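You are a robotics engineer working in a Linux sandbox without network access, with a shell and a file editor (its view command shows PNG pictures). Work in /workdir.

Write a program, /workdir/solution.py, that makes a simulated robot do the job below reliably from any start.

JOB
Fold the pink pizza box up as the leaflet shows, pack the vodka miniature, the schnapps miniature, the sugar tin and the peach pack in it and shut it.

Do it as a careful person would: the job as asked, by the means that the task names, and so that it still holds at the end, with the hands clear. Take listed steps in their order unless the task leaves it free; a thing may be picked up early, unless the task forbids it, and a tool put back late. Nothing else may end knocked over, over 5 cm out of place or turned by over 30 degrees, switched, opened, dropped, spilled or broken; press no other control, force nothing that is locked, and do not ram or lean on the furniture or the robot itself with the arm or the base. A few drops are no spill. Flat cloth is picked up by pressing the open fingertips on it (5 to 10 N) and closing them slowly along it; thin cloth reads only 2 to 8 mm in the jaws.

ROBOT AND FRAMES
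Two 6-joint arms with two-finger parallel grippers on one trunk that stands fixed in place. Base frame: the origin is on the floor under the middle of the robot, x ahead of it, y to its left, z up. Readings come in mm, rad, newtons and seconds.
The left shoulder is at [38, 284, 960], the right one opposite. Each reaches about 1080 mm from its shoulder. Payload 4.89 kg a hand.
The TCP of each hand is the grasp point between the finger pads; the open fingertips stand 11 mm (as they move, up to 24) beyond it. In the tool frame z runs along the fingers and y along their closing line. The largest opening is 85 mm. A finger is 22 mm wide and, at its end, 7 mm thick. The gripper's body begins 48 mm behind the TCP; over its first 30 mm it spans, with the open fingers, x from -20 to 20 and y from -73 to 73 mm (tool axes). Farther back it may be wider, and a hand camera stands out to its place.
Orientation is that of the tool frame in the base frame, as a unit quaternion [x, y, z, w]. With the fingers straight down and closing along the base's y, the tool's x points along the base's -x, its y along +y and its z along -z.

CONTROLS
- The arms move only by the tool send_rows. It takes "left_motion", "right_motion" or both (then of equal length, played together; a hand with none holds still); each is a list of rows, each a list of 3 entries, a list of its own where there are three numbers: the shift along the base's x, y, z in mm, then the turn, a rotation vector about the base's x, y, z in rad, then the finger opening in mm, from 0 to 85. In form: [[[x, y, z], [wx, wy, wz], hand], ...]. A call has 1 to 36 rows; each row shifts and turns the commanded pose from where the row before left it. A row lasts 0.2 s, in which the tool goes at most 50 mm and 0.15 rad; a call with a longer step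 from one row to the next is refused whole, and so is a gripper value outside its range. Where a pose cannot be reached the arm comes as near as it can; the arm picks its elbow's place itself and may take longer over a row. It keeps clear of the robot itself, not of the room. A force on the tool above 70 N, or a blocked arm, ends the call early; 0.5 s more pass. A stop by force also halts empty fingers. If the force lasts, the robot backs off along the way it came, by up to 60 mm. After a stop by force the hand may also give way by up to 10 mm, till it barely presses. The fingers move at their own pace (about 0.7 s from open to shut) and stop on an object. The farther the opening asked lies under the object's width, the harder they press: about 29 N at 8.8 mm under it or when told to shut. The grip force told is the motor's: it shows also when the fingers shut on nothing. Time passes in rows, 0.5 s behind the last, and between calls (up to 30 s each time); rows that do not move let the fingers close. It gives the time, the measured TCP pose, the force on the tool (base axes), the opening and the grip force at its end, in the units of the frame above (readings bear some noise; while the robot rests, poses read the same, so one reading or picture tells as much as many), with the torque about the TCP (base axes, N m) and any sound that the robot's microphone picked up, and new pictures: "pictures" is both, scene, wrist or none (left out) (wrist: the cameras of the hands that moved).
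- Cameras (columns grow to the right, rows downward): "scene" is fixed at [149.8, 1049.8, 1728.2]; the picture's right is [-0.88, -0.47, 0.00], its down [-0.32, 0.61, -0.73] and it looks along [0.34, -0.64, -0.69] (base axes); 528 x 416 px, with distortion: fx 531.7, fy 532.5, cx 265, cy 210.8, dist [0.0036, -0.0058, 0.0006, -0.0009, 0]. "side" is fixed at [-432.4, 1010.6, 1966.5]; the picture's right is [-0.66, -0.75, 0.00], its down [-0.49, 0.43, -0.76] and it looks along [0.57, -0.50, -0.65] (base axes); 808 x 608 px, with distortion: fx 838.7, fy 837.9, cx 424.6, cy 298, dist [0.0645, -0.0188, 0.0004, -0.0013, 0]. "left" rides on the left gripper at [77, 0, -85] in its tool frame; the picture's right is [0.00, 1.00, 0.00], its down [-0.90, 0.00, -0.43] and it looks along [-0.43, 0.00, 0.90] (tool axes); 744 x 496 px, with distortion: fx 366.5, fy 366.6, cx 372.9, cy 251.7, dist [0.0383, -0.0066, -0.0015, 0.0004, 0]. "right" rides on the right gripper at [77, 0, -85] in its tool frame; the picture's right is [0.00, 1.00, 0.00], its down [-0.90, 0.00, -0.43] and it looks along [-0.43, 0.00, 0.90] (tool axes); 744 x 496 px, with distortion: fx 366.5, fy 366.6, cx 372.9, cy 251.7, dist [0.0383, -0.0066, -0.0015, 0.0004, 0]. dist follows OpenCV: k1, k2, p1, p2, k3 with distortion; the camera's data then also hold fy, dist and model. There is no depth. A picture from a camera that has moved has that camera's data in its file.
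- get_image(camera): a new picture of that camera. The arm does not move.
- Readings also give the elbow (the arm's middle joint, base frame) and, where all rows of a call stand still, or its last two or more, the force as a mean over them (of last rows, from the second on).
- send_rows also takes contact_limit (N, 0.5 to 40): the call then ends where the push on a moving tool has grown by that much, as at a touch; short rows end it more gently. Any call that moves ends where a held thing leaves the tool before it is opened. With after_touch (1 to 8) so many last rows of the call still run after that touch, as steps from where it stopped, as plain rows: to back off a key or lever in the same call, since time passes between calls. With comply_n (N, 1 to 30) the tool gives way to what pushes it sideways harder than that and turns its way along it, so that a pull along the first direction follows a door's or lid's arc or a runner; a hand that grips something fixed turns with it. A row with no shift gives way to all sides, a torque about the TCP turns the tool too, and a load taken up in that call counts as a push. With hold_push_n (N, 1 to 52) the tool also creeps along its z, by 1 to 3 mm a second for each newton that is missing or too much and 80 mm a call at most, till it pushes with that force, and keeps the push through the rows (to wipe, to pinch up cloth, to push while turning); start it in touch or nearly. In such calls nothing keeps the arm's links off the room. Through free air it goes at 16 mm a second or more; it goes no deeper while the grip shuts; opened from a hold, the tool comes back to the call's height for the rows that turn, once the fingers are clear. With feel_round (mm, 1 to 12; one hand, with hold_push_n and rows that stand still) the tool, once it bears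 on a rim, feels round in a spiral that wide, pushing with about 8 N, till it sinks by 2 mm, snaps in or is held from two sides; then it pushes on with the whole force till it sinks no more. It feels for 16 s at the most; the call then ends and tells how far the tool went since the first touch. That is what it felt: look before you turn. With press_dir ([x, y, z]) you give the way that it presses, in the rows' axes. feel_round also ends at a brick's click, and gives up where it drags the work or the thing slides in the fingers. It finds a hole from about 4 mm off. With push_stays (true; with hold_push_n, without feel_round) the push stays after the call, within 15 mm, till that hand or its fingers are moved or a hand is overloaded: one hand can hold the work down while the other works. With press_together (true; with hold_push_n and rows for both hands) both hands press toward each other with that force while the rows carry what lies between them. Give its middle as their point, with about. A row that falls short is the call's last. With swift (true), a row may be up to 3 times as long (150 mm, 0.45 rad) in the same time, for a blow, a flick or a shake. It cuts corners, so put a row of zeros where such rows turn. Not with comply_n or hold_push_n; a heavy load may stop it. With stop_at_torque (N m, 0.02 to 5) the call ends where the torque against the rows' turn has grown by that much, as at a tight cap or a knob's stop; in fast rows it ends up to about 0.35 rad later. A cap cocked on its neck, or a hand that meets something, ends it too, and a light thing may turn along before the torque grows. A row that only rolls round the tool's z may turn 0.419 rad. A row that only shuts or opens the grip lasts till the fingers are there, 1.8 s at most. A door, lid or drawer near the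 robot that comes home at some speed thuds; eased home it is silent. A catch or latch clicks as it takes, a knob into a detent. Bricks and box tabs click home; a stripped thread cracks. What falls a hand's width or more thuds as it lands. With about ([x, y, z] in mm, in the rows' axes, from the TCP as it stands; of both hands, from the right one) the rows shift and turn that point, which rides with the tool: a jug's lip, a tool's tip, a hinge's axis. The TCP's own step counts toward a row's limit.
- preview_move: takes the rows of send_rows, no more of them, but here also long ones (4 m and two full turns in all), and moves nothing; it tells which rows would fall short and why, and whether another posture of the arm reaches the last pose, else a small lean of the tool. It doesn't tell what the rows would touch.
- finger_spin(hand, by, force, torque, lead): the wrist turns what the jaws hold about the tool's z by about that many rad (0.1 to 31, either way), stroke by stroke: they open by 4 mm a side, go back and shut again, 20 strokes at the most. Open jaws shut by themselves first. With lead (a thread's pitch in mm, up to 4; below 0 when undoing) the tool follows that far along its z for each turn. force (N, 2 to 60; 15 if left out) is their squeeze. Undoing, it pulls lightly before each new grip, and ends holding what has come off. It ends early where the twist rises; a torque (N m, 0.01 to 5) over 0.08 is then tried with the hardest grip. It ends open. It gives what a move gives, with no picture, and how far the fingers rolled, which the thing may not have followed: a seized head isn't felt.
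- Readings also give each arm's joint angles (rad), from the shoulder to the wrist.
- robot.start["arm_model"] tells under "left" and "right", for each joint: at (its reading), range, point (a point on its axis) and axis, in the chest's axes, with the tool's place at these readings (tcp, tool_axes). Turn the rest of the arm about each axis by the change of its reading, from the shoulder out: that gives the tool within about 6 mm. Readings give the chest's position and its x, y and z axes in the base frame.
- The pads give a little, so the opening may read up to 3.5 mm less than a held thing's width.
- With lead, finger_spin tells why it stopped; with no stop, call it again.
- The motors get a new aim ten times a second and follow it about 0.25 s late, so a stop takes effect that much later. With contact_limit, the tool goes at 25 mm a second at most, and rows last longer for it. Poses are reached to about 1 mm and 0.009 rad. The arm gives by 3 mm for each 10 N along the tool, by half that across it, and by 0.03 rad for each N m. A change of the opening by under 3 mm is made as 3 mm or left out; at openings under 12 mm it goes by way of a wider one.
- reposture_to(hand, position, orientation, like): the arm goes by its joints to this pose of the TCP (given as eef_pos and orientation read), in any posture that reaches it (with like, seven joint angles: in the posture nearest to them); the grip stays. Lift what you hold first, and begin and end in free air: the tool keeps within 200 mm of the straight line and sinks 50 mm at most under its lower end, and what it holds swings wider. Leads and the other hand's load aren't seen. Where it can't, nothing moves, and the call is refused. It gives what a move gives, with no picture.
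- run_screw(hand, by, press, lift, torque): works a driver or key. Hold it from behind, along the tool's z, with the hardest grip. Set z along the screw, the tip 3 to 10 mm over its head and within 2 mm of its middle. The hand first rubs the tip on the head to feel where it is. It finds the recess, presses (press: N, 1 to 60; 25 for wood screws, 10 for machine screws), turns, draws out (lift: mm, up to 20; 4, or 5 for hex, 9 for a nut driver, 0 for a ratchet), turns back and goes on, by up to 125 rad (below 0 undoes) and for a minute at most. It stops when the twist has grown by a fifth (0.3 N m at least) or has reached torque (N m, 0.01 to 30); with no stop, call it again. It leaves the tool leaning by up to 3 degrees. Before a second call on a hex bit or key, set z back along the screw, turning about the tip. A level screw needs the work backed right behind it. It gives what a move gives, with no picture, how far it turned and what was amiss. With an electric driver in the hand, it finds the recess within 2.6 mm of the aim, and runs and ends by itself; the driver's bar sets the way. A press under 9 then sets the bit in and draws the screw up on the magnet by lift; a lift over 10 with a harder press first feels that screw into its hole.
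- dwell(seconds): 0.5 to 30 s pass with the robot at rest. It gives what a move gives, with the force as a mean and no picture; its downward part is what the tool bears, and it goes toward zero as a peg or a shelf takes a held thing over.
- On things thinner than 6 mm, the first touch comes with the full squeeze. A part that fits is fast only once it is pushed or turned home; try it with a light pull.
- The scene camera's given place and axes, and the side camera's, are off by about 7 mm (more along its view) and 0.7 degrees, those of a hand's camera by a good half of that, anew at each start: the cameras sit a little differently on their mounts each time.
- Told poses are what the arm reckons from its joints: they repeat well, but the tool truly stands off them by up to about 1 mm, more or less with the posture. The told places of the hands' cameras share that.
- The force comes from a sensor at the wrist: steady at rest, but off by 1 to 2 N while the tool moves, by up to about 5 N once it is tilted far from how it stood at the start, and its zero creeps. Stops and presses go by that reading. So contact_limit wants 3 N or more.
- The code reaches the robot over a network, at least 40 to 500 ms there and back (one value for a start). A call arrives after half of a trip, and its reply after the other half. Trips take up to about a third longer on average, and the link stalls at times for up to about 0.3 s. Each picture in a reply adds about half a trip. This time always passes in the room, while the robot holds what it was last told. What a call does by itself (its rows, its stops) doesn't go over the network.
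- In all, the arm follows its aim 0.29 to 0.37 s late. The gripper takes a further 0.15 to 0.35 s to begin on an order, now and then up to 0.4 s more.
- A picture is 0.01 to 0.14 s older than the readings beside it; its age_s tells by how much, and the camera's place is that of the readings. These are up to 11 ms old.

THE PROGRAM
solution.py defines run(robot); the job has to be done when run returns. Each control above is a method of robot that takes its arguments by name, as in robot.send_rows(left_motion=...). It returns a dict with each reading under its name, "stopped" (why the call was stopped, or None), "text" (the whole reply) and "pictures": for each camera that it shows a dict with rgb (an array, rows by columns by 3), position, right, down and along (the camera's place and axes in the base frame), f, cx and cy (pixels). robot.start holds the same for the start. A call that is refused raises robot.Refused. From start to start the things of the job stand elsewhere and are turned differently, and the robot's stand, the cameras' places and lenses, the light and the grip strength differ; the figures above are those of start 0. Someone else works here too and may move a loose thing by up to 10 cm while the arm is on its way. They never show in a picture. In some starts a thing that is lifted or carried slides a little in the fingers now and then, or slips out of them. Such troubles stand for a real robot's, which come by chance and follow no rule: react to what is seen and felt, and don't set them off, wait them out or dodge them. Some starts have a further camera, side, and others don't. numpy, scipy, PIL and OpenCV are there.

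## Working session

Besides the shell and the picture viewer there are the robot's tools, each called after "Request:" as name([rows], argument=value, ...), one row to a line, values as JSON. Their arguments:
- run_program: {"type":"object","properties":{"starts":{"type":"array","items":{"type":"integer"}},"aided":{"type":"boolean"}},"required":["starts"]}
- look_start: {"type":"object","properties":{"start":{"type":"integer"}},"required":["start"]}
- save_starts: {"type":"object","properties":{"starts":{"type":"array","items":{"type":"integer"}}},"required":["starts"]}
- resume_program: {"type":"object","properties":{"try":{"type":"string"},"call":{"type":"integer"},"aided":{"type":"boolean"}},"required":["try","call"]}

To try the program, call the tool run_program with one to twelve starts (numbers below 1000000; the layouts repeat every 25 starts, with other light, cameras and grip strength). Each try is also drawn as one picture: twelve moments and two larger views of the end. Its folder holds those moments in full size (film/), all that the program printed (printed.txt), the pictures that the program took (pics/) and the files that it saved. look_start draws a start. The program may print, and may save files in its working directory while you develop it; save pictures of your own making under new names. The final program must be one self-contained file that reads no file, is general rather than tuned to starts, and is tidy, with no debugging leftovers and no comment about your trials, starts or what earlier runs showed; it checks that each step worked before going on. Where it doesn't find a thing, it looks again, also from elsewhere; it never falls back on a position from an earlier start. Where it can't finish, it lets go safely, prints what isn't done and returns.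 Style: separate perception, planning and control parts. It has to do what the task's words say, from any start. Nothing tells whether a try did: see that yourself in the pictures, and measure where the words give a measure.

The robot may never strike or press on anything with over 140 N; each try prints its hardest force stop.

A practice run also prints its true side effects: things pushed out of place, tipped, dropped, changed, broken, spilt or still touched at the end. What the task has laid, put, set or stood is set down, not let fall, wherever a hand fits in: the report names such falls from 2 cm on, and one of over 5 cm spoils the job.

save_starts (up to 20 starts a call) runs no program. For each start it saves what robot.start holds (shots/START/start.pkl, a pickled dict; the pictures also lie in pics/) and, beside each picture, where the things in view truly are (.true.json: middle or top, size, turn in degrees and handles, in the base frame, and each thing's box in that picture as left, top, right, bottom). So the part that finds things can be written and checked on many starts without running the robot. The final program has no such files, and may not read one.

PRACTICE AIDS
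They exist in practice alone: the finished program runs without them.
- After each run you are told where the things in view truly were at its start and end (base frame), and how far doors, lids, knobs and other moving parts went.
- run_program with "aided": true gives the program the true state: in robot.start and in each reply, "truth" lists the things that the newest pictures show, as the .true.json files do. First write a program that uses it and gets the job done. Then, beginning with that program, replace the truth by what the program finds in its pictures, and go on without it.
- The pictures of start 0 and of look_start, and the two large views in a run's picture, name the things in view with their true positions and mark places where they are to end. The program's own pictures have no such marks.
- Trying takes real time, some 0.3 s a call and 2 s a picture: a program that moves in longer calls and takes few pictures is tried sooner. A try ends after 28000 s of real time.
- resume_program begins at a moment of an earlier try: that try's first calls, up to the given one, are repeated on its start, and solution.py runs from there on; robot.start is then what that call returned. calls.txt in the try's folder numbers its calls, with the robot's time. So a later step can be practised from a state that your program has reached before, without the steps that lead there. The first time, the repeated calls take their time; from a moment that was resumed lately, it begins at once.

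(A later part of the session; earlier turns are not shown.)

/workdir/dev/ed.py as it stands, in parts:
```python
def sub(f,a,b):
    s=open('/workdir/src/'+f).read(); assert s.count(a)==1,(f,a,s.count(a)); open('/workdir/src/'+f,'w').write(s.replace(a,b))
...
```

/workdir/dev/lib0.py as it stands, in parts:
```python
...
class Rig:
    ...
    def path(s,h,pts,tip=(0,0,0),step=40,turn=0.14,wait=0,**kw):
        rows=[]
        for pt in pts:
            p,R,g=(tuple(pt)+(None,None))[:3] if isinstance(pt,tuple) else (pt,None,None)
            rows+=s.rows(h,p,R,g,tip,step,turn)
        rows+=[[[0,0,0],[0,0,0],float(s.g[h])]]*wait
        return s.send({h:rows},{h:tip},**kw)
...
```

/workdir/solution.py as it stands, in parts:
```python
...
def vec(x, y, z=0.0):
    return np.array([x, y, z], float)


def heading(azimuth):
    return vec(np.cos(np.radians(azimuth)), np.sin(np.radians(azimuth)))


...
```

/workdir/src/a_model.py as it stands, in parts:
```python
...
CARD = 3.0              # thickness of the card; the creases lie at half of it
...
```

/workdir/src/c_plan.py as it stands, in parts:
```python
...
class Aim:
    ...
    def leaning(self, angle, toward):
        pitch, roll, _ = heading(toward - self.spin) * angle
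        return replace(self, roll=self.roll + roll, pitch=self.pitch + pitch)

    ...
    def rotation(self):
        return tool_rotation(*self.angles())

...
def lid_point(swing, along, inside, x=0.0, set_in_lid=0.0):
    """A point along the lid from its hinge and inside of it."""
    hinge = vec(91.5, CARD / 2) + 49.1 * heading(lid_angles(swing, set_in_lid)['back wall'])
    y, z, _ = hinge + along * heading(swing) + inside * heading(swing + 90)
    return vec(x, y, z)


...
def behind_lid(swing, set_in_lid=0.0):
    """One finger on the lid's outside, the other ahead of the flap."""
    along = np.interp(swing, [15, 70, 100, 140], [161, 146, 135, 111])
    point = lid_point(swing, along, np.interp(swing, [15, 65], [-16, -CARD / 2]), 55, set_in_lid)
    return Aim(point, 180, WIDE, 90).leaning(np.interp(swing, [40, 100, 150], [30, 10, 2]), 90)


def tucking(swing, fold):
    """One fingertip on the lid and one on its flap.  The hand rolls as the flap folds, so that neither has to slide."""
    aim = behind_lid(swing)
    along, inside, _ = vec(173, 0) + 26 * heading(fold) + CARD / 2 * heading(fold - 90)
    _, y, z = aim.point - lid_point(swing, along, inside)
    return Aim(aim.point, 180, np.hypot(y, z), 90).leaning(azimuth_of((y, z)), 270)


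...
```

View /workdir/runs/040_start12/pics/424_right.png

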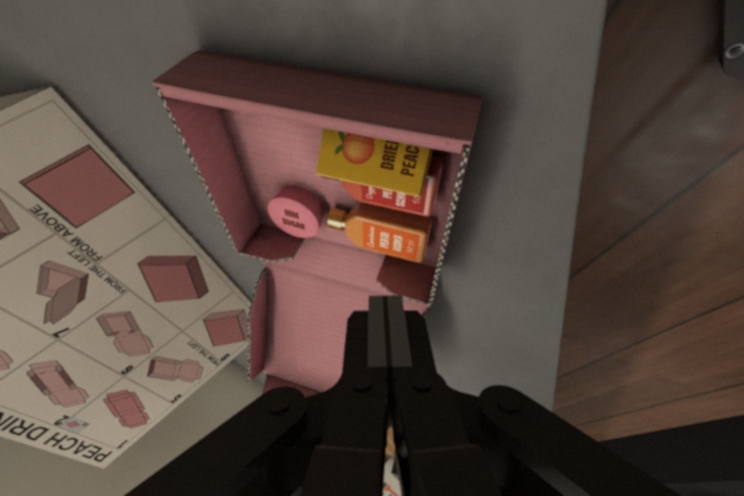

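```bash
cd /workdir; nproc; dev/sec.sh 038_start12 "shut" 22 200 | grep -v PIC; dev/sec.sh 039_start12 "shut" 16 200 | grep -v PIC; grep -n -A22 "^def shut_lid" dev/src_038/e_job.py; grep -n -A8 "^def behind_lid\|^def lid_angles" dev/src_038/c_plan.py
```

```text
2
   # shut the lid cpu 8
338 shut_lid:5 L[45. 267.8 228.1] p-0 g85.1 F[-0. -1.1 -0.6] err[-4.3 -4.9]+0.2
339 shut_lid:6 L[44.6 -10.3 171.4] p0 g85.1 F[-0.6 0.1 1.1] err[-4.3 -4.9]+0.2 LID=29
340 shut_lid:7 L[45.2 -64.9 84.9] p0 g85.1 F[0.6 0.3 2.3] err[-4.2 -4.8]+0.1 LID=68
341 shut_lid:8 L[45. -47.8 87.4] p0 g52.0/4 F[-0.2 -0.4 1.8] err[-4.2 -4.8]+0.1 LID=70 FL=115
342 shut_lid:9 L[45. -52.9 69.2] p0 g52.0/4 F[0.4 -1.1 3.2] err[-4.2 -4.8]+0.1 LID=80 FL=113
343 shut_lid:10 L[44.9 -70.5 64.8] p0 g85.1 F[0.1 0.8 1.7] err[-4.2 -4.8]+0.1 LID=82 FL=92
344 shut_lid:11 L[45.6 -72.5 42.3] p0 g85.1 F[-0.3 -0.1 1.6] err[-4.1 -4.7]-0.0 LID=93 FL=87
345 shut_lid:12 L[45.3 -70.3 64.1] p0 g84.8 F[0.2 -0.7 -0.2] err[-4.1 -4.7]-0.0
   # shut the lid cpu 14
372 shut_lid:5 L[55. 298.5 182.1] p-0 g85.1 F[0.3 -1.5 -0.6] err[-0.8 -0.9]-0.1
373 shut_lid:6 L[55. -9.4 172. ] p0 g85.1 F[-0.7 0.8 1. ] err[-0.6 -0.9]+0.1 LID=25
374 shut_lid:7 L[54.5 -63.7 85.6] p-0 g85.1 F[-0.9 0.4 1.8] err[-0.6 -0.9]+0.1 LID=69
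375 shut_lid:8 L[54.7 -47. 96. ] p0 g66.1/21 F[-3.4 0.1 11.9] err[-0.6 -0.9]+0.1 LID=66 FL=93
376 shut_lid:9 L[54.8 -54.6 81.4] p0 g74.0/23 F[-0.9 -5.6 15.3] err[-0.6 -0.9]+0.1 LID=75 FL=77
377 shut_lid:10 L[54.6 -67.9 71.1] p-0 g85.7 F[-2.4 6. 13.9] err[-0.6 -0.9]+0.1 LID=76 FL=61
378 shut_lid:11 L[55.8 -70.1 62.3] p0 g86.8 F[-6.3 9.1 40.4] err[0.4 -0.4]-0.4 LID=80 FL=43 vodk[-38. 39. 13.]y359t0 suga[45. 41. 13.]y266t0 peac[51. -27. 13.]y358t0
379 shut_lid:12 L[55.9 -69.2 67. ] p0 g86.0 F[3.7 0.2 3.4] err[0.4 -0.4]-0.4 FW=90 LID=79
296:def shut_lid(bench):
297-    """Swing the lid over, tuck the flap in behind the front wall with the other finger, and press the lid down."""
298-    bench.find_box('right', LID_LOOKOUT)
299-    first = int(min(measure_lid(bench), 120))
300-    bench.hold('right', Aim(vec(-90, -96, 51), 270).leaning(32, 235), 15, slack=10)
301-    bench.travel('left', [behind_lid(swing).backed(100) for swing in range(first, 39, -20)[::-1] or [first]])
302-    bench.move('left', [behind_lid(swing) for swing in range(first, 121, 5)], step=20)
303-    bench.move('left', [behind_lid(swing) for swing in range(125, 161, 5)], step=8)
304-    bench.move('left', [behind_lid(161, opening) for opening in np.linspace(82, 50, 9)], rest=2)
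305-    bench.move('left', [behind_lid(swing, 50) for swing in (164, 167, 170)], step=4)
306-    bench.move('left', [behind_lid(170, opening) for opening in np.linspace(54, 85, 6)], rest=2)
307-    bench.move('left', [behind_lid(swing) for swing in (174, 178, 180.5)], step=4, rest=5)
308-    bench.travel('left', [behind_lid(170)], step=8)
309-    bench.box = bench.box.folded({'back wall': 88, 'lid': 92, 'flap': 88, 'left wing': 92, 'right wing': 92})
310-    bench.clear_hands()
311-    swing = measure_lid(bench)
312-    if swing < 176:
313-        raise Failure(f'the lid stands open by {180 - swing:.0f} degrees')
314-
315-
316-STEPS = [
317-    ('find the blank', survey),
318-    ('fold the left side', fold_side, 'left'),
206:def lid_angles(swing):
207-    """How the back wall and the lid share the lid's swing up from the table."""
208-    wall = np.interp(swing, [0, 36, 112], [0, 20, 90])
209-    return {'back wall': wall, 'lid': swing - wall}
210-
211-
212-def lid_point(swing, along, inside, x=0.0):
213-    """A point along the lid from its hinge and inside of it."""
214-    hinge = vec(91.5, CARD / 2) + 49.1 * heading(lid_angles(swing)['back wall'])
--
224:def behind_lid(swing, opening=WIDE):
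225-    """One finger on the lid's outside, the other ahead of the flap."""
226-    along = np.interp(swing, [15, 70, 100, 140], [161, 146, 140, 122])
227-    point = lid_point(swing, along, np.interp(swing, [15, 65], [-16, -1.5]), 45)
228-    return Aim(point, 180, opening, 90).leaning(np.interp(swing, [40, 100, 150], [30, 10, -12]), 90)
229-
230-
231-def inner_finger(*places):
232-    """Aims at the front wall for the finger on the box's inside; each place is its y, its z and the opening."""
```

View /workdir/runs/040_start12/film/09_993s.png

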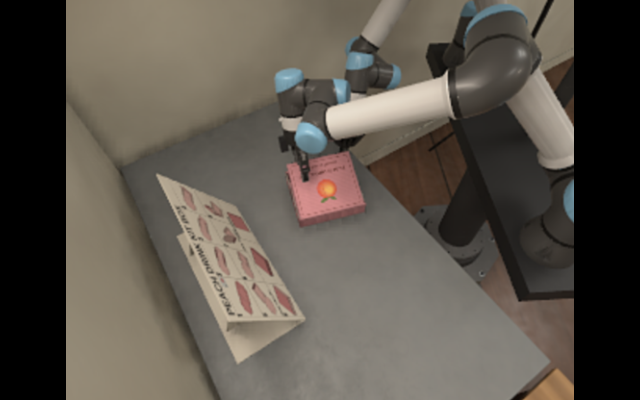

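```bash
cd /workdir; python3 - <<'E'
import sys; sys.path.insert(0,'dev')
from ed import *
sub('src/c_plan.py',"[161, 146, 135, 111])","[161, 146, 138, 124])")
E
python3 dev/build.py; python3 - <<'E'
import sys; sys.path.insert(0,'/workdir')
from solution import *
# clearance between the front finger and the flap's tip over the swing
for fold in (50,58,66,75,85):
    out=[]
    for s in range(15,160,10):
        a=behind_lid(s); R=a.rotation()
        al,ins,_=vec(173,0)+40.4*heading(fold)
        tip=lid_point(s,al,ins,55); d=(tip-a.point)@R
        out.append(f"{abs(d[1]):.0f}/{-d[2]:.0f}")
    print(fold,' '.join(out))
for f in (70,79,87,95,103,110): a=tucking(160,f); print(f,round(a.opening,1),round(a.roll,1), round(tucking(169.5,f).roll,1))
E
cat dev/ed.py; cat dev/build.py
```

```text
50 6/60 13/59 19/57 23/55 26/54 29/53 36/53 42/52 49/50 57/48 67/44 76/38 86/31 92/19 94/5
58 12/59 18/57 24/54 28/52 30/50 33/49 39/48 45/47 51/45 58/42 67/38 76/33 84/25 90/14 91/-0
66 17/58 23/54 28/51 32/48 34/46 36/44 41/43 46/42 52/39 59/37 67/33 75/27 82/20 87/9 87/-5
75 23/55 28/51 33/46 36/43 37/40 38/38 43/37 47/35 52/33 58/30 65/27 72/21 79/14 83/4 83/-9
85 29/51 33/46 37/40 39/36 39/34 40/32 44/30 47/28 51/26 56/23 62/20 69/15 75/9 78/-0 77/-13
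70 76.6 -0.6 8.9
79 73.5 1.3 10.8
87 70.4 2.9 12.4
95 67.1 4.2 13.7
103 63.7 5.2 14.7
110 60.6 5.9 15.4
def sub(f,a,b):
    s=open('/workdir/src/'+f).read(); assert s.count(a)==1,(f,a,s.count(a)); open('/workdir/src/'+f,'w').write(s.replace(a,b))
def between(f,a,b,new):
    s=open('/workdir/src/'+f).read(); i=s.index(a); j=s.index(b,i) if b else len(s); open('/workdir/src/'+f,'w').write(s[:i]+new+s[j:])
import sys,glob,pickle
# build.py [final] | [main.py [run call]]
src=''.join(open(f).read() for f in sorted(glob.glob('/workdir/src/*.py')))
a=sys.argv[1:]
if a!=['final']:
    src+=open('/workdir/dev/wrap.py').read()
    if a: src+=open(a[0]).read()
    if len(a)>1:
        run=sorted(glob.glob('/workdir/runs/'+a[1]+'*'))[-1]; st=pickle.load(open(run+'/log.pkl','rb'))['states'][int(a[2])]
        src+=f'\n_N0={a[2]}\n_RESUME={st!r}\n'; print(run,st['step'])
open('/workdir/solution.py','w').write(src)
compile(src,'solution.py','exec')Traceback (most recent call last):
  File "<stdin>", line 3, in <module>
  File "/workdir/dev/ed.py", line 2, in sub
    s=open('/workdir/src/'+f).read(); assert s.count(a)==1,(f,a,s.count(a)); open('/workdir/src/'+f,'w').write(s.replace(a,b))
      ~~~~^^^^^^^^^^^^^^^^^^^
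FileNotFoundError: [Errno 2] No such file or directory: '/workdir/src/src/c_plan.py'
```

```bash
cd /workdir; python3 - <<'E'
import sys; sys.path.insert(0,'dev')
from ed import *
sub('c_plan.py',"[161, 146, 135, 111])","[161, 146, 138, 124])")
E
python3 dev/build.py; python3 - <<'E'
import sys; sys.path.insert(0,'/workdir')
from solution import *
for fold in (50,58,66,75,85):
    out=[]
    for s in range(115,160,10):
        a=behind_lid(s); R=a.rotation()
        al,ins,_=vec(173,0)+40.4*heading(fold)
        tip=lid_point(s,al,ins,55); d=(tip-a.point)@R
        out.append(f"{abs(d[1]):.0f}/{-d[2]:.0f}")
    print(fold,' '.join(out))
for f in (70,79,87,95,103,110): a=tucking(160,f); print(f,round(a.opening,1),round(a.roll,1), round(tucking(169.5,f).roll,1))
E
timeout 500 python3 dev/dry.py 2>&1 | tail -4
```

```text
50 63/38 70/31 77/23 81/12 82/-1
58 63/33 70/26 75/18 79/7 79/-5
66 63/27 68/20 73/12 76/2 75/-10
75 61/21 66/14 70/7 72/-3 71/-14
85 59/14 63/8 66/1 67/-7 65/-18
70 64.5 3.2 12.7
79 61.5 5.7 15.2
87 58.6 7.8 17.3
95 55.5 9.7 19.2
103 52.2 11.3 20.8
110 49.2 12.5 22.0
21 838 p0 p0 p10 p25 []
22 843 p0 p10 p25 p15 [('arm', 9, 'shut the lid>shut_lid:11 lcam-knuck')]
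23 841 p0 p0 p25 p20 [('arm', -2, 'shut the lid>shut_lid:11 lcam-knuck')]
24 837 p0 p5 p20 p0 [('arm', 7, 'fold the left wing>park:9 rcam-w2')]
```

```bash
cd /workdir; timeout 500 python3 dev/dry.py 2>&1 | grep -v '\[\]' | cut -c1-200; sed -n 1,200p dev/dry.py | cut -c1-220 | head -80
```

```text
0 825 p0 p0 p10 p0 [('arm', 11, 'fold the left wing>park:9 rcam-w2')]
1 860 p15 p0 p5 SLIDE peac [-56.4  20.5] p25 [('arm', 15, 'fold the left wing>park:9 rcam-w2')]
2 858 p25 p0 p15 p0 [('arm', 12, 'shut the lid>shut_lid:11 lcam-knuck')]
6 838 p0 p0 p15 p15 [('arm', 11, 'fold the left wing>park:9 rcam-w2')]
7 840 p30 p0 p10 p10 [('arm', 14, 'fold the left wing>park:9 rcam-w2')]
8 848 p0 p0 p5 p5 [('arm', 11, 'fold the left wing>park:9 rcam-w2')]
11 853 p0 p5 p0 p10 [('arm', 10, 'fold the left wing>park:9 rcam-w2'), ('arm', -2, 'shut the lid>shut_lid:11 lcam-knuck')]
13 873 SLIDE vodk [-40.   0.] p20 p5 p10 SLIDE peac [-131.6   47.9] p20 [('arm', 11, 'shut the lid>shut_lid:11 lcam-knuck')]
14 844 p0 p5 p5 p30 [('arm', -1, 'shut the lid>shut_lid:12 lcam-knuck')]
15 841 p0 p0 p15 SLIDE peac [-37.6  13.7] p30 [('arm', 12, 'fold the left wing>park:9 rcam-w2')]
18 897 p0 p10 SLIDE suga [-30.6 -25.7] p30 SLIDE peac [-84.3  70.7] p15 [('arm', -2, 'shut the lid>shut_lid:11 lcam-knuck')]
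20 863 p0 p10 SLIDE suga [-37.6  13.7] p25 p20 [('arm', -2, 'shut the lid>shut_lid:12 lcam-knuck')]
22 843 p0 p10 p25 p15 [('arm', 9, 'shut the lid>shut_lid:11 lcam-knuck')]
23 841 p0 p0 p25 p20 [('arm', -2, 'shut the lid>shut_lid:11 lcam-knuck')]
24 837 p0 p5 p20 p0 [('arm', 7, 'fold the left wing>park:9 rcam-w2')]
from dv import *
import dv,sys
from scipy.spatial.distance import cdist
W=pickle.load(open('/workdir/dev/walls.pkl','rb'))
def spheres(hand,tcp,R,w):
    sp,ro,pi=tool_angles(R); aim=Aim(tcp,sp,w,None,ro,pi); aim=aim.shifted(R@aim.tip()); side=1 if hand=='left' else -1
    S=SHOULDERS[hand]; e=forearm_end(hand,aim); d=e-S; D=np.linalg.norm(d); n=heading(azimuth_of(d)+90); up=np.cross(d/D,n)
    a=(425**2-392**2+D*D)/(2*D); el=S+d/D*a+up*np.sqrt(max(425**2-a*a,0)); o=-side*n; z=R[:,2]; wr=tcp-242*z; j5=e+134*o; l=(wr-j5)/100
    C=[(S+138*o,el+138*o,56),(el+160*o,el-10*o,58),(el,e,42),(e-5*o,j5,42),(j5-20*l,wr,42),(wr-20*z,tcp-110*z,42),(tcp-70*z+(46+w/10)*R[:,1],tcp-70*z-(46+w/10)*R[:,1],19),(tcp+R@vec(77,25,-95),tcp+R@vec(77,-25,-95),20)]
    C+=[(aim.point+s*(w/2+5)*R[:,1]-8*z,aim.point+s*(w/2+12)*R[:,1]-50*z,12) for s in(1,-1)]
    j6=np.degrees(np.arctan2(np.cross(-l,R[:,0])@-z,-l@R[:,0]))
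    return np.concatenate([np.c_[np.linspace(p,q,k),[r]*k,[i]*k] for i,(p,q,r) in enumerate(C) for k in[int(np.linalg.norm(p-q)/25)+2]]),D,j6
NAMES='upper elbow fore w1 w2 w3 knuck cam fing fing'.split()
class Fake:
    def __init__(s,i):
        s.start=start(i); s.i=i; s.st={h:[np.array(s.start[h+'_eef_pos']),Rotation.from_quat(s.start[h+'_orientation']).as_matrix(),85.] for h in HANDS}; s.worst={}; s.t=0
        s.sp={h:spheres(h,*s.st[h])[0] for h in HANDS}
        t=truth(i)['pink pizza box']; s.box=Box(vec(*t['centre'][:2],740),t['yaw'])
    def rec(s,k,v,what):
        if v<s.worst.get(k,(1e9,))[0]: s.worst[k]=(round(v),what)
    def reply(s,text='',stopped=None):
        o=dict(text=text+'\nheard: click, click',stopped=stopped)
        for h,(p,R,w) in s.st.items(): o.update({h+'_eef_pos':p,h+'_orientation':Rotation.from_matrix(R).as_quat(),h+'_force':np.zeros(3),h+'_grip_width':max(w,2),h+'_finger_force':20*(sys._getframe(1).f_locals.get('tag'
        return o
    def dwell(s,seconds): s.t+=seconds; return s.reply()
    def send_rows(s,**kw):
        f=sys._getframe(1); names=[]
        while f:
            if f.f_code.co_name not in('move','travel','<module>','<listcomp>'): names.append(f"{f.f_code.co_name}:{f.f_lineno-f.f_code.co_firstlineno}")
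            f=f.f_back
        tag=names[-1].split(':')[0]+'>'+'<'.join(names[:2]); full=s.title+'>'+names[0]
        for h in HANDS:
            rows=kw.get(h+'_motion',[]); st=s.st[h]; other=HANDS[h=='left']
            if kw.get('contact_limit')==3: rows=rows[:len(rows)//2]
            for k,(d,w,g) in enumerate(rows):
                assert np.linalg.norm(d)<=50 and np.linalg.norm(w)<=.15 and 0<=g<=85,(tag,d,w,g)
                st[0]=st[0]+d; st[1]=Rotation.from_rotvec(w).as_matrix()@st[1]; st[2]=g; s.t+=.2
                if k%2 and k<len(rows)-1: continue
                a,D,j6=spheres(h,*st); s.sp[h]=a; b=s.sp[other]
                M=cdist(a[:,:3],b[:,:3])-a[:,3:4]-b[:,3]; u,v=np.unravel_index(M.argmin(),M.shape)
                s.rec('arm '+s.title,M.min(),f'{full} {h[0]}{NAMES[int(a[u,4])]}-{NAMES[int(b[v,4])]}')
                s.rec('reach',(816-D)*4,full); s.rec('j6',(175-abs(j6))*3,full); s.rec('near',D-170,full)
                s.rec('wall',(a[:,:3]@W[s.i][0]-W[s.i][1]-a[:,3]).min()+10,full)
        s.t+=.75
        return s.reply('as much as was asked','x') if kw.get('contact_limit',9)<5 else s.reply()

def one(i):
    f=Fake(i); b=Bench(f); T=truth(i); out=[]
    b.view=lambda c:None; b.arms.holds=lambda h:sys._getframe(1).f_code.co_name!='park'
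    def look(h,a,ch=()): b.travel(h,[a]); return b.box.angles
    b.look=look; b.find_box=look; b.box_has_moved=lambda:False
    things={n:Thing(vec(*T[n]['centre'][:2],740),T[n]['yaw']+90,n) for n in GOODS}
    dv.find_things=lambda *a:dict(things); dv.find_wall=lambda *a:Wall(*W[i])
    def sl(bench,thing,shift): SL(bench,thing,shift); things[thing.name]=bench.things[thing.name]; out.append(f'SLIDE {thing.name[:4]} {shift[:2]}')
    dv.slide=sl
    def ap(bench,name): r=AP(bench,name); things.pop(name); out.append(f'p{r[0].pitch}'); return r
    dv.approach=ap
    dv.search_box=lambda *a:f.box; dv.calibrate=lambda *a:(replace(f.box,origin=f.box.origin.copy()),{}); dv.agreement=lambda *a:1
    try:
        for f.title,step,*args in STEPS: step(b,*args); b.clear_hands()
    except Failure as e: out.append(f'FAIL {f.title} {e}')
    return f"{i} {round(f.t)} {' '.join(out)} {[(k.split()[0],)+v for k,v in f.worst.items() if v[0]<16]}"
SL=dv.slide; AP=dv.approach
from multiprocessing import Pool
for r in Pool(4).imap(one,[int(x) for x in sys.argv[1:]] or range(25)): print(r)
```

```bash
cd /workdir; python3 - <<'E'
import sys; sys.path.insert(0,'dev')
from ed import *
sub('c_plan.py',"vec(173, 0) + 26 * heading(fold)","vec(173, 0) + 24 * heading(fold)")
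sub('c_plan.py',"[-16, -CARD / 2]), 55, set_in_lid)","[-16, -CARD / 2]), 60, set_in_lid)")
sub('e_job.py',"leaning(32, 235)","leaning(35, 228)")
E
python3 dev/build.py; timeout 500 python3 dev/dry.py 2>&1 | grep 'shut\|FAIL' | cut -c1-200
```

```text
11 853 p0 p5 p0 p10 [('arm', 10, 'fold the left wing>park:9 rcam-w2'), ('arm', 10, 'shut the lid>shut_lid:11 lcam-knuck')]
14 844 p0 p5 p5 p30 [('arm', 8, 'shut the lid>shut_lid:11 lcam-knuck')]
18 897 p0 p10 SLIDE suga [-30.6 -25.7] p30 SLIDE peac [-84.3  70.7] p15 [('arm', 10, 'shut the lid>shut_lid:11 lcam-knuck')]
20 862 p0 p10 SLIDE suga [-37.6  13.7] p25 p20 [('arm', 8, 'shut the lid>shut_lid:11 lcam-knuck')]
23 841 p0 p0 p25 p20 [('arm', 14, 'shut the lid>shut_lid:11 lcam-knuck')]
```

Request:
run_program(starts=[11,13,18,1,20,6], aided=true)

```text
start 11: the program ran to its end; ended at 1125 s after 424 calls; force stops 0; side effects: none; picture: runs/041_start11/film.png
truly, at the start (base frame, mm): pink pizza box middle [732.0, 119.0, 741.0], turned 15.0 degrees; vodka miniature middle [783.0, -152.0, 750.0], turned -59.0 degrees; pink pizza box inside top [731.0, 121.0, 743.0], turned 15.0 degrees; schnapps miniature middle [826.0, -302.0, 750.0], turned -143.0 degrees; sugar tin middle [675.0, -140.0, 750.0], turned 44.0 degrees; peach pack middle [953.0, -156.0, 750.0], turned 143.0 degrees; pink pizza box left back ear middle [580.0, 199.0, 741.0], turned to 0.0 degrees (shut 90.0, open 0.0); pink pizza box left side middle [610.0, 87.0, 741.0], turned to 0.0 degrees (shut 90.0, open 0.0); pink pizza box back wall middle [702.0, 232.0, 741.0], turned to -0.0 degrees (shut 90.0, open 0.0); pink pizza box left lid wing middle [560.0, 312.0, 741.0], turned to 0.0 degrees (shut 90.0, open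 0.0); pink pizza box lid middle [673.0, 339.0, 741.0], turned to 0.0 degrees (shut 90.0, open 0.0); pink pizza box left front ear middle [640.0, -26.0, 741.0], turned to -0.0 degrees (shut 90.0, open 0.0); pink pizza box front wall middle [762.0, 7.0, 741.0], turned to -0.0 degrees (shut 90.0, open 0.0); pink pizza box right back ear middle [824.0, 264.0, 741.0], turned to 0.0 degrees (shut 90.0, open 0.0); pink pizza box right side middle [854.0, 152.0, 741.0], turned to 0.0 degrees (shut 90.0, open 0.0); pink pizza box wall top middle [769.0, -20.0, 741.0], turned to -0.0 degrees (shut 90.0, open 0.0)
truly, at the end (base frame, mm): pink pizza box middle [750.0, 26.0, 741.0], turned 13.0 degrees; vodka miniature middle [702.0, 56.0, 753.0], turned -77.0 degrees; pink pizza box inside top [750.0, 27.0, 743.0], turned 13.0 degrees; schnapps miniature middle [717.0, -6.0, 753.0], turned -76.0 degrees; sugar tin middle [784.0, 80.0, 753.0], turned 48.0 degrees; peach pack middle [806.0, 14.0, 753.0], turned 103.0 degrees; pink pizza box left side middle [651.0, 2.0, 766.0], turned to 90.3 degrees (shut 90.0, open 0.0); pink pizza box left lid wing middle [656.0, 7.0, 770.0], turned to 93.5 degrees (shut 90.0, open 0.0); pink pizza box left front ear middle [700.0, -77.0, 766.0], turned to 89.6 degrees (shut 90.0, open 0.0); pink pizza box left back ear middle [658.0, 94.0, 766.0], turned to 89.4 degrees (shut 90.0, open 0.0); pink pizza box wall top middle [771.0, -61.0, 791.0], turned to 87.5 degrees (shut 90.0, open 0.0); pink pizza box lid flap middle [769.0, -53.0, 768.0], turned to 86.4 degrees (shut 90.0, open 0.0); pink pizza box inner wall middle [770.0, -57.0, 767.0], turned to 91.6 degrees (shut 90.0, open 0.0); pink pizza box front wall middle [771.0, -64.0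, 766.0], turned to 89.4 degrees (shut 90.0, open 0.0); pink pizza box lid middle [748.0, 32.0, 789.0], turned to 93.3 degrees (shut 90.0, open 0.0); pink pizza box back wall middle [728.0, 116.0, 766.0], turned to 87.5 degrees (shut 90.0, open 0.0)
truly, parts that move: pink pizza box left back ear turns from 90 (shut) to 0 (open) degrees: 0 at the start, -45.2 to 154 on the way, 89.4 at the end; pink pizza box left side turns from 90 (shut) to 0 (open) degrees: 0 at the start, 0 to 150.9 on the way, 90.3 at the end; pink pizza box back wall turns from 90 (shut) to 0 (open) degrees: -0 at the start, -0.1 to 90.6 on the way, 87.5 at the end; pink pizza box left lid wing turns from 90 (shut) to 0 (open) degrees: 0 at the start, 0 to 158.6 on the way, 93.5 at the end; pink pizza box lid turns from 90 (shut) to 0 (open) degrees: 0 at the start, 0 to 93.3 on the way, 93.3 at the end; pink pizza box left front ear turns from 90 (shut) to 0 (open) degrees: -0 at the start, -45.3 to 139.4 on the way, 89.6 at the end; pink pizza box front wall turns from 90 (shut) to 0 (open) degrees: -0 at the start, -0 to 90.7 on the way, 89.4 at the end; pink pizza box right back ear turns from 90 (shut) to 0 (open) degrees: 0 at the start, -26.4 to 155.5 on the way, 91.5 at the end
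Trying to shut the lid: the lid stands open by 93 degrees.
Trying to shut the lid: the lid stands open by 93 degrees.
Trying to shut the lid: the lid stands open by 93 degrees.
Trying to shut the lid: the lid stands open by 93 degrees.
Not done: shut the lid.
calls 424 cpu 26

start 13: the program ran to its end; ended at 1313 s after 482 calls; force stops 0; side effects: none; picture: runs/041_start13/film.png
truly, at the start (base frame, mm): pink pizza box middle [748.0, 147.0, 741.0], turned 43.0 degrees; vodka miniature middle [1039.0, -268.0, 750.0], turned 112.0 degrees; pink pizza box inside top [747.0, 148.0, 743.0], turned 43.0 degrees; schnapps miniature middle [951.0, -112.0, 750.0], turned -174.0 degrees; sugar tin middle [846.0, -145.0, 750.0], turned -15.0 degrees; peach pack middle [1083.0, -161.0, 750.0], turned -177.0 degrees; pink pizza box back wall middle [668.0, 232.0, 741.0], turned to -0.0 degrees (shut 90.0, open 0.0); pink pizza box right back ear middle [760.0, 318.0, 741.0], turned to 0.0 degrees (shut 90.0, open 0.0); pink pizza box lid middle [592.0, 312.0, 741.0], turned to 0.0 degrees (shut 90.0, open 0.0); pink pizza box right lid wing middle [675.0, 394.0, 741.0], turned to 0.0 degrees (shut 90.0, open 0.0); pink pizza box right side middle [840.0, 234.0, 741.0], turned to 0.0 degrees (shut 90.0, open 0.0); pink pizza box left back ear middle [577.0, 145.0, 741.0], turned to 0.0 degrees (shut 90.0, open 0.0); pink pizza box left lid wing middle [506.0, 235.0, 741.0], turned to 0.0 degrees (shut 90.0, open 0.0); pink pizza box left side middle [656.0, 61.0, 741.0], turned to 0.0 degrees (shut 90.0, open 0.0); pink pizza box lid flap middle [519.0, 390.0, 741.0], turned to 0.0 degrees (shut 90.0, open 0.0); leaflet middle [1000.0,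 307.0, 873.0], turned -59.0 degrees
truly, at the end (base frame, mm): pink pizza box middle [745.0, 142.0, 741.0], turned 42.0 degrees; vodka miniature middle [686.0, 143.0, 753.0], turned 133.0 degrees; pink pizza box inside top [744.0, 144.0, 743.0], turned 42.0 degrees; schnapps miniature middle [730.0, 96.0, 753.0], turned 132.0 degrees; sugar tin middle [748.0, 208.0, 753.0], turned 17.0 degrees; peach pack middle [799.0, 159.0, 753.0], turned 132.0 degrees; pink pizza box left side middle [670.0, 74.0, 766.0], turned to 90.1 degrees (shut 90.0, open 0.0); pink pizza box left lid wing middle [672.0, 81.0, 770.0], turned to 95.2 degrees (shut 90.0, open 0.0); pink pizza box left back ear middle [631.0, 158.0, 766.0], turned to 89.4 degrees (shut 90.0, open 0.0); pink pizza box left front ear middle [751.0, 28.0, 766.0], turned to 89.6 degrees (shut 90.0, open 0.0)
truly, parts that move: pink pizza box back wall turns from 90 (shut) to 0 (open) degrees: -0 at the start, -0 to 90.6 on the way, 87.5 at the end; pink pizza box right back ear turns from 90 (shut) to 0 (open) degrees: 0 at the start, -27.9 to 154.8 on the way, 91 at the end; pink pizza box lid turns from 90 (shut) to 0 (open) degrees: 0 at the start, 0 to 93.5 on the way, 93.5 at the end; pink pizza box right lid wing turns from 90 (shut) to 0 (open) degrees: 0 at the start, 0 to 159.7 on the way, 94.2 at the end; pink pizza box right side turns from 90 (shut) to 0 (open) degrees: 0 at the start, 0 to 146.8 on the way, 90.2 at the end; pink pizza box left back ear turns from 90 (shut) to 0 (open) degrees: 0 at the start, -27.9 to 154.1 on the way, 89.4 at the end; pink pizza box left lid wing turns from 90 (shut) to 0 (open) degrees: 0 at the start, 0 to 161.4 on the way, 95.2 at the end; pink pizza box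 left side turns from 90 (shut) to 0 (open) degrees: 0 at the start, 0 to 146.7 on the way, 90.1 at the end
Trying to lock the front wall: the front wall did not come up.
Trying to pack the schnapps miniature: the schnapps miniature slipped out.
Trying to pack the peach pack: row 1 steps farther than a row can; nothing moved.
Trying to shut the lid: the lid stands open by 68 degrees.
Trying to shut the lid: the lid stands open by 53 degrees.
Trying to shut the lid: the lid stands open by 68 degrees.
Trying to shut the lid: the lid stands open by 69 degrees.
Not done: shut the lid.
calls 481 cpu 29

start 18: the program ran to its end; ended at 1129 s after 557 calls; force stops 0; side effects: none; picture: runs/041_start18/film.png
truly, at the start (base frame, mm): pink pizza box middle [774.0, 200.0, 741.0], turned 18.0 degrees; vodka miniature middle [822.0, -77.0, 750.0], turned -49.0 degrees; pink pizza box inside top [773.0, 201.0, 743.0], turned 18.0 degrees; schnapps miniature middle [920.0, -117.0, 750.0], turned 14.0 degrees; sugar tin middle [990.0, 39.0, 750.0], turned -153.0 degrees; peach pack middle [1011.0, -104.0, 750.0], turned -12.0 degrees; pink pizza box left back ear middle [618.0, 270.0, 741.0], turned to 0.0 degrees (shut 90.0, open 0.0); pink pizza box left side middle [654.0, 160.0, 741.0], turned to 0.0 degrees (shut 90.0, open 0.0); pink pizza box left lid wing middle [592.0, 383.0, 741.0], turned to 0.0 degrees (shut 90.0, open 0.0); pink pizza box back wall middle [738.0, 310.0, 741.0], turned to -0.0 degrees (shut 90.0, open 0.0); pink pizza box lid middle [703.0, 416.0, 741.0], turned to 0.0 degrees (shut 90.0, open 0.0); pink pizza box left front ear middle [691.0, 49.0, 741.0], turned to -0.0 degrees (shut 90.0, open 0.0); pink pizza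 box front wall middle [810.0, 89.0, 741.0], turned to -0.0 degrees (shut 90.0, open 0.0); pink pizza box lid flap middle [670.0, 517.0, 741.0], turned to 0.0 degrees (shut 90.0, open 0.0); pink pizza box right back ear middle [858.0, 349.0, 741.0], turned to 0.0 degrees (shut 90.0, open 0.0); pink pizza box wall top middle [819.0, 62.0, 741.0], turned to -0.0 degrees (shut 90.0, open 0.0)
truly, at the end (base frame, mm): pink pizza box middle [794.0, 111.0, 741.0], turned 20.0 degrees; vodka miniature middle [742.0, 133.0, 753.0], turned -70.0 degrees; pink pizza box inside top [794.0, 112.0, 743.0], turned 20.0 degrees; schnapps miniature middle [761.0, 74.0, 753.0], turned 110.0 degrees; sugar tin middle [960.0, 63.0, 750.0], turned -153.0 degrees; peach pack middle [1011.0, -104.0, 750.0], turned -12.0 degrees; pink pizza box left side middle [699.0, 76.0, 766.0], turned to 89.8 degrees (shut 90.0, open 0.0); pink pizza box lid flap middle [699.0, 374.0, 875.0], turned to 64.8 degrees (shut 90.0, open 0.0); pink pizza box left front ear middle [756.0, 3.0, 766.0], turned to 89.6 degrees (shut 90.0, open 0.0)
truly, parts that move: pink pizza box left back ear turns from 90 (shut) to 0 (open) degrees: 0 at the start, -27.9 to 155.5 on the way, 91.3 at the end; pink pizza box left side turns from 90 (shut) to 0 (open) degrees: 0 at the start, 0 to 146.7 on the way, 89.8 at the end; pink pizza box left lid wing turns from 90 (shut) to 0 (open) degrees: 0 at the start, 0 to 158 on the way, 93.8 at the end; pink pizza box back wall turns from 90 (shut) to 0 (open) degrees: -0 at the start, -0.3 to 90.5 on the way, 27.6 at the end; pink pizza box lid turns from 90 (shut) to 0 (open) degrees: 0 at the start, 0 to 23.3 on the way, 3.8 at the end; pink pizza box left front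 ear turns from 90 (shut) to 0 (open) degrees: -0 at the start, -27.9 to 139.5 on the way, 89.6 at the end; pink pizza box front wall turns from 90 (shut) to 0 (open) degrees: -0 at the start, -0 to 90.8 on the way, 89.4 at the end; pink pizza box lid flap turns from 90 (shut) to 0 (open) degrees: 0 at the start, 0 to 127.4 on the way, 64.8 at the end
Trying to pack the sugar tin: the hand did not get at the sugar tin.
Trying to pack the sugar tin: the hand did not get at the sugar tin.
Trying to pack the sugar tin: the hand did not get at the sugar tin.
Trying to pack the sugar tin: the hand did not get at the sugar tin.
Not done: pack the sugar tin, pack the peach pack, shut the lid.
calls 557 cpu 46

start 1: the program ran to its end; ended at 954 s after 367 calls; force stops 0; side effects: none; picture: runs/041_start1/film.png
truly, at the start (base frame, mm): pink pizza box middle [648.0, 249.0, 741.0], turned 32.0 degrees; vodka miniature middle [822.0, -150.0, 750.0], turned -161.0 degrees; pink pizza box inside top [647.0, 250.0, 743.0], turned 32.0 degrees; schnapps miniature middle [714.0, -136.0, 750.0], turned 91.0 degrees; sugar tin middle [822.0, -13.0, 750.0], turned -41.0 degrees; peach pack middle [994.0, 17.0, 750.0], turned -37.0 degrees; pink pizza box left side middle [540.0, 183.0, 741.0], turned to 0.0 degrees (shut 90.0, open 0.0); pink pizza box left back ear middle [480.0, 281.0, 741.0], turned to 0.0 degrees (shut 90.0, open 0.0); pink pizza box back wall middle [587.0, 348.0, 741.0], turned to -0.0 degrees (shut 90.0, open 0.0); pink pizza box left front ear middle [602.0, 83.0, 741.0], turned to -0.0 degrees (shut 90.0, open 0.0); pink pizza box front wall middle [709.0, 150.0, 741.0], turned to -0.0 degrees (shut 90.0, open 0.0);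 pink pizza box wall top middle [723.0, 126.0, 741.0], turned to -0.0 degrees (shut 90.0, open 0.0); pink pizza box right side middle [755.0, 315.0, 741.0], turned to 0.0 degrees (shut 90.0, open 0.0); pink pizza box inner wall middle [738.0, 103.0, 741.0], turned to 0.0 degrees (shut 90.0, open 0.0); pink pizza box left lid wing middle [428.0, 384.0, 741.0], turned to 0.0 degrees (shut 90.0, open 0.0); pink pizza box right back ear middle [695.0, 413.0, 741.0], turned to 0.0 degrees (shut 90.0, open 0.0)
truly, at the end (base frame, mm): pink pizza box middle [695.0, 163.0, 741.0], turned 31.0 degrees; vodka miniature middle [638.0, 177.0, 753.0], turned -58.0 degrees; pink pizza box inside top [694.0, 165.0, 743.0], turned 31.0 degrees; schnapps miniature middle [672.0, 124.0, 753.0], turned 122.0 degrees; sugar tin middle [710.0, 226.0, 753.0], turned -17.0 degrees; peach pack middle [750.0, 169.0, 753.0], turned -59.0 degrees; pink pizza box left side middle [608.0, 110.0, 766.0], turned to 89.7 degrees (shut 90.0, open 0.0); pink pizza box left lid wing middle [611.0, 117.0, 770.0], turned to 94.0 degrees (shut 90.0, open 0.0); pink pizza box left front ear middle [679.0, 50.0, 766.0], turned to 89.6 degrees (shut 90.0, open 0.0); pink pizza box left back ear middle [585.0, 200.0, 766.0], turned to 89.4 degrees (shut 90.0, open 0.0); pink pizza box wall top middle [741.0, 88.0, 791.0], turned to 90.0 degrees (shut 90.0, open 0.0); pink pizza box front wall middle [742.0, 85.0, 766.0], turned to 89.4 degrees (shut 90.0, open 0.0); pink pizza box inner wall middle [739.0, 91.0, 766.0], turned to 89.2 degrees (shut 90.0, open 0.0); pink pizza box lid flap middle [736.0, 95.0, 767.0], turned to 86.2 degrees (shut 90.0, open 0.0); pink pizza box lid middle [691.0, 169.0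, 789.0], turned to 93.4 degrees (shut 90.0, open 0.0)
truly, parts that move: pink pizza box left side turns from 90 (shut) to 0 (open) degrees: 0 at the start, 0 to 148.6 on the way, 89.7 at the end; pink pizza box left back ear turns from 90 (shut) to 0 (open) degrees: 0 at the start, -36 to 153.4 on the way, 89.4 at the end; pink pizza box back wall turns from 90 (shut) to 0 (open) degrees: -0 at the start, -0 to 90.5 on the way, 87.5 at the end; pink pizza box left front ear turns from 90 (shut) to 0 (open) degrees: -0 at the start, -36 to 140.7 on the way, 89.6 at the end; pink pizza box front wall turns from 90 (shut) to 0 (open) degrees: -0 at the start, -0 to 90.6 on the way, 89.4 at the end; pink pizza box wall top turns from 90 (shut) to 0 (open) degrees: -0 at the start, -0 to 96 on the way, 90 at the end; pink pizza box right side turns from 90 (shut) to 0 (open) degrees: 0 at the start, 0 to 149.4 on the way, 90.1 at the end; pink pizza box inner wall turns from 90 (shut) to 0 (open) degrees: 0 at the start, 0 to 109.5 on the way, 89.2 at the end
The box is folded, packed and shut.
calls 367 cpu 22

start 20: the program ran to its end; ended at 1063 s after 397 calls; force stops 0; side effects: none; picture: runs/041_start20/film.png
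truly, at the start (base frame, mm): pink pizza box middle [789.0, 142.0, 741.0], turned 45.0 degrees; vodka miniature middle [866.0, -138.0, 750.0], turned -68.0 degrees; pink pizza box inside top [788.0, 143.0, 743.0], turned 45.0 degrees; schnapps miniature middle [857.0, -274.0, 750.0], turned -2.0 degrees; sugar tin middle [1012.0, -24.0, 750.0], turned 147.0 degrees; peach pack middle [1012.0, -170.0, 750.0], turned -57.0 degrees; pink pizza box lid middle [629.0, 303.0, 741.0], turned to 0.0 degrees (shut 90.0, open 0.0); pink pizza box back wall middle [707.0, 224.0, 741.0], turned to -0.0 degrees (shut 90.0, open 0.0); pink pizza box left lid wing middle [544.0, 224.0, 741.0], turned to 0.0 degrees (shut 90.0, open 0.0); pink pizza box left back ear middle [618.0, 135.0, 741.0], turned to 0.0 degrees (shut 90.0, open 0.0); pink pizza box lid flap middle [554.0, 379.0, 741.0], turned to 0.0 degrees (shut 90.0, open 0.0); pink pizza box right lid wing middle [709.0, 387.0, 741.0], turned to 0.0 degrees (shut 90.0, open 0.0); pink pizza box right back ear middle [797.0, 313.0, 741.0], turned to 0.0 degrees (shut 90.0, open 0.0); pink pizza box left side middle [699.0, 53.0, 741.0], turned to 0.0 degrees (shut 90.0, open 0.0); pink pizza box right side middle [878.0, 230.0, 741.0], turned to 0.0 degrees (shut 90.0, open 0.0); pink pizza box left front ear middle [782.0, -30.0, 741.0], turned to -0.0 degrees (shut 90.0, open 0.0)
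truly, at the end (base frame, mm): pink pizza box middle [786.0, 135.0, 741.0], turned 44.0 degrees; vodka miniature middle [727.0, 136.0, 753.0], turned -46.0 degrees; pink pizza box inside top [784.0, 136.0, 743.0], turned 44.0 degrees; sugar tin middle [784.0, 195.0, 753.0], turned -169.0 degrees; pink pizza box left side middle [712.0, 64.0, 766.0], turned to 89.6 degrees (shut 90.0, open 0.0); pink pizza box left lid wing middle [714.0, 71.0, 770.0], turned to 93.7 degrees (shut 90.0, open 0.0); pink pizza box left back ear middle [671.0, 147.0, 766.0], turned to 89.4 degrees (shut 90.0, open 0.0)
truly, parts that move: pink pizza box lid turns from 90 (shut) to 0 (open) degrees: 0 at the start, 0 to 93.3 on the way, 93.3 at the end; pink pizza box back wall turns from 90 (shut) to 0 (open) degrees: -0 at the start, -0 to 90.5 on the way, 87.5 at the end; pink pizza box left lid wing turns from 90 (shut) to 0 (open) degrees: 0 at the start, 0 to 159.1 on the way, 93.7 at the end; pink pizza box left back ear turns from 90 (shut) to 0 (open) degrees: 0 at the start, -31.1 to 154.6 on the way, 89.4 at the end; pink pizza box lid flap turns from 90 (shut) to 0 (open) degrees: 0 at the start, 0 to 125.4 on the way, 86.4 at the end; pink pizza box right lid wing turns from 90 (shut) to 0 (open) degrees: 0 at the start, 0 to 158.6 on the way, 93.4 at the end; pink pizza box right back ear turns from 90 (shut) to 0 (open) degrees: 0 at the start, -29 to 153.2 on the way, 90.1 at the end; pink pizza box left side turns from 90 (shut) to 0 (open) degrees: 0 at the start, 0 to 147.5 on the way, 89.6 at the end
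Trying to pack the peach pack: the peach pack slipped out.
Trying to shut the lid: the lid stands open by 71 degrees.
The box is folded, packed and shut.
calls 397 cpu 24

start 6: the program ran to its end; ended at 991 s after 365 calls; force stops 0; side effects: none; picture: runs/041_start6/film.png
truly, at the start (base frame, mm): pink pizza box middle [567.0, 277.0, 741.0], turned 52.0 degrees; vodka miniature middle [725.0, 63.0, 750.0], turned -45.0 degrees; pink pizza box inside top [566.0, 278.0, 743.0], turned 52.0 degrees; schnapps miniature middle [679.0, -52.0, 750.0], turned 38.0 degrees; sugar tin middle [909.0, 36.0, 750.0], turned 108.0 degrees; peach pack middle [702.0, -198.0, 750.0], turned -124.0 degrees; pink pizza box right side middle [646.0, 376.0, 741.0], turned to 0.0 degrees (shut 90.0, open 0.0); pink pizza box right front ear middle [738.0, 303.0, 741.0], turned to -0.0 degrees (shut 90.0, open 0.0); pink pizza box right back ear middle [555.0, 448.0, 741.0], turned to 0.0 degrees (shut 90.0, open 0.0); pink pizza box front wall middle [658.0, 205.0, 741.0], turned to -0.0 degrees (shut 90.0, open 0.0); pink pizza box back wall middle [476.0, 350.0, 741.0], turned to -0.0 degrees (shut 90.0, open 0.0); leaflet middle [829.0, 498.0, 873.0], turned -58.0 degrees; pink pizza box wall top middle [680.0, 188.0, 741.0], turned to -0.0 degrees (shut 90.0, open 0.0); pink pizza box inner wall middle [702.0, 171.0, 741.0], turned to -0.0 degrees (shut 90.0, open 0.0); pink pizza box left side middle [489.0, 179.0, 741.0], turned to 0.0 degrees (shut 90.0, open 0.0); pink pizza box right lid wing middle [459.0, 512.0, 741.0], turned to 0.0 degrees (shut 90.0, open 0.0)
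truly, at the end (base frame, mm): pink pizza box middle [625.0, 226.0, 741.0], turned 52.0 degrees; vodka miniature middle [568.0, 220.0, 753.0], turned -38.0 degrees; pink pizza box inside top [624.0, 228.0, 743.0], turned 52.0 degrees; schnapps miniature middle [617.0, 181.0, 753.0], turned 142.0 degrees; sugar tin middle [616.0, 290.0, 753.0], turned 148.0 degrees; peach pack middle [674.0, 251.0, 753.0], turned -38.0 degrees; pink pizza box left side middle [562.0, 147.0, 766.0], turned to 90.1 degrees (shut 90.0, open 0.0); pink pizza box left lid wing middle [563.0, 154.0, 770.0], turned to 94.0 degrees (shut 90.0, open 0.0); pink pizza box left front ear middle [650.0, 115.0, 766.0], turned to 89.6 degrees (shut 90.0, open 0.0); pink pizza box right back ear middle [602.0, 339.0, 766.0], turned to 89.5 degrees (shut 90.0, open 0.0); pink pizza box back wall middle [552.0, 284.0, 766.0], turned to 87.5 degrees (shut 90.0, open 0.0); pink pizza box left back ear middle [510.0, 223.0, 766.0], turned to 89.4 degrees (shut 90.0, open 0.0)
truly, parts that move: pink pizza box right side turns from 90 (shut) to 0 (open) degrees: 0 at the start, 0 to 152 on the way, 90.4 at the end; pink pizza box right front ear turns from 90 (shut) to 0 (open) degrees: -0 at the start, -49.1 to 139.6 on the way, 89.6 at the end; pink pizza box right back ear turns from 90 (shut) to 0 (open) degrees: 0 at the start, -49.1 to 154 on the way, 89.5 at the end; pink pizza box front wall turns from 90 (shut) to 0 (open) degrees: -0 at the start, -0 to 90.6 on the way, 89.4 at the end; pink pizza box back wall turns from 90 (shut) to 0 (open) degrees: -0 at the start, -0 to 90.5 on the way, 87.5 at the end; pink pizza box wall top turns from 90 (shut) to 0 (open) degrees: -0 at the start,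 -0 to 93 on the way, 91.1 at the end; pink pizza box inner wall turns from 90 (shut) to 0 (open) degrees: -0 at the start, -0 to 109.5 on the way, 88.1 at the end; pink pizza box left side turns from 90 (shut) to 0 (open) degrees: 0 at the start, 0 to 150 on the way, 90.1 at the end
Trying to pack the peach pack: the jaws missed the peach pack.
The box is folded, packed and shut.
calls 365 cpu 20
```

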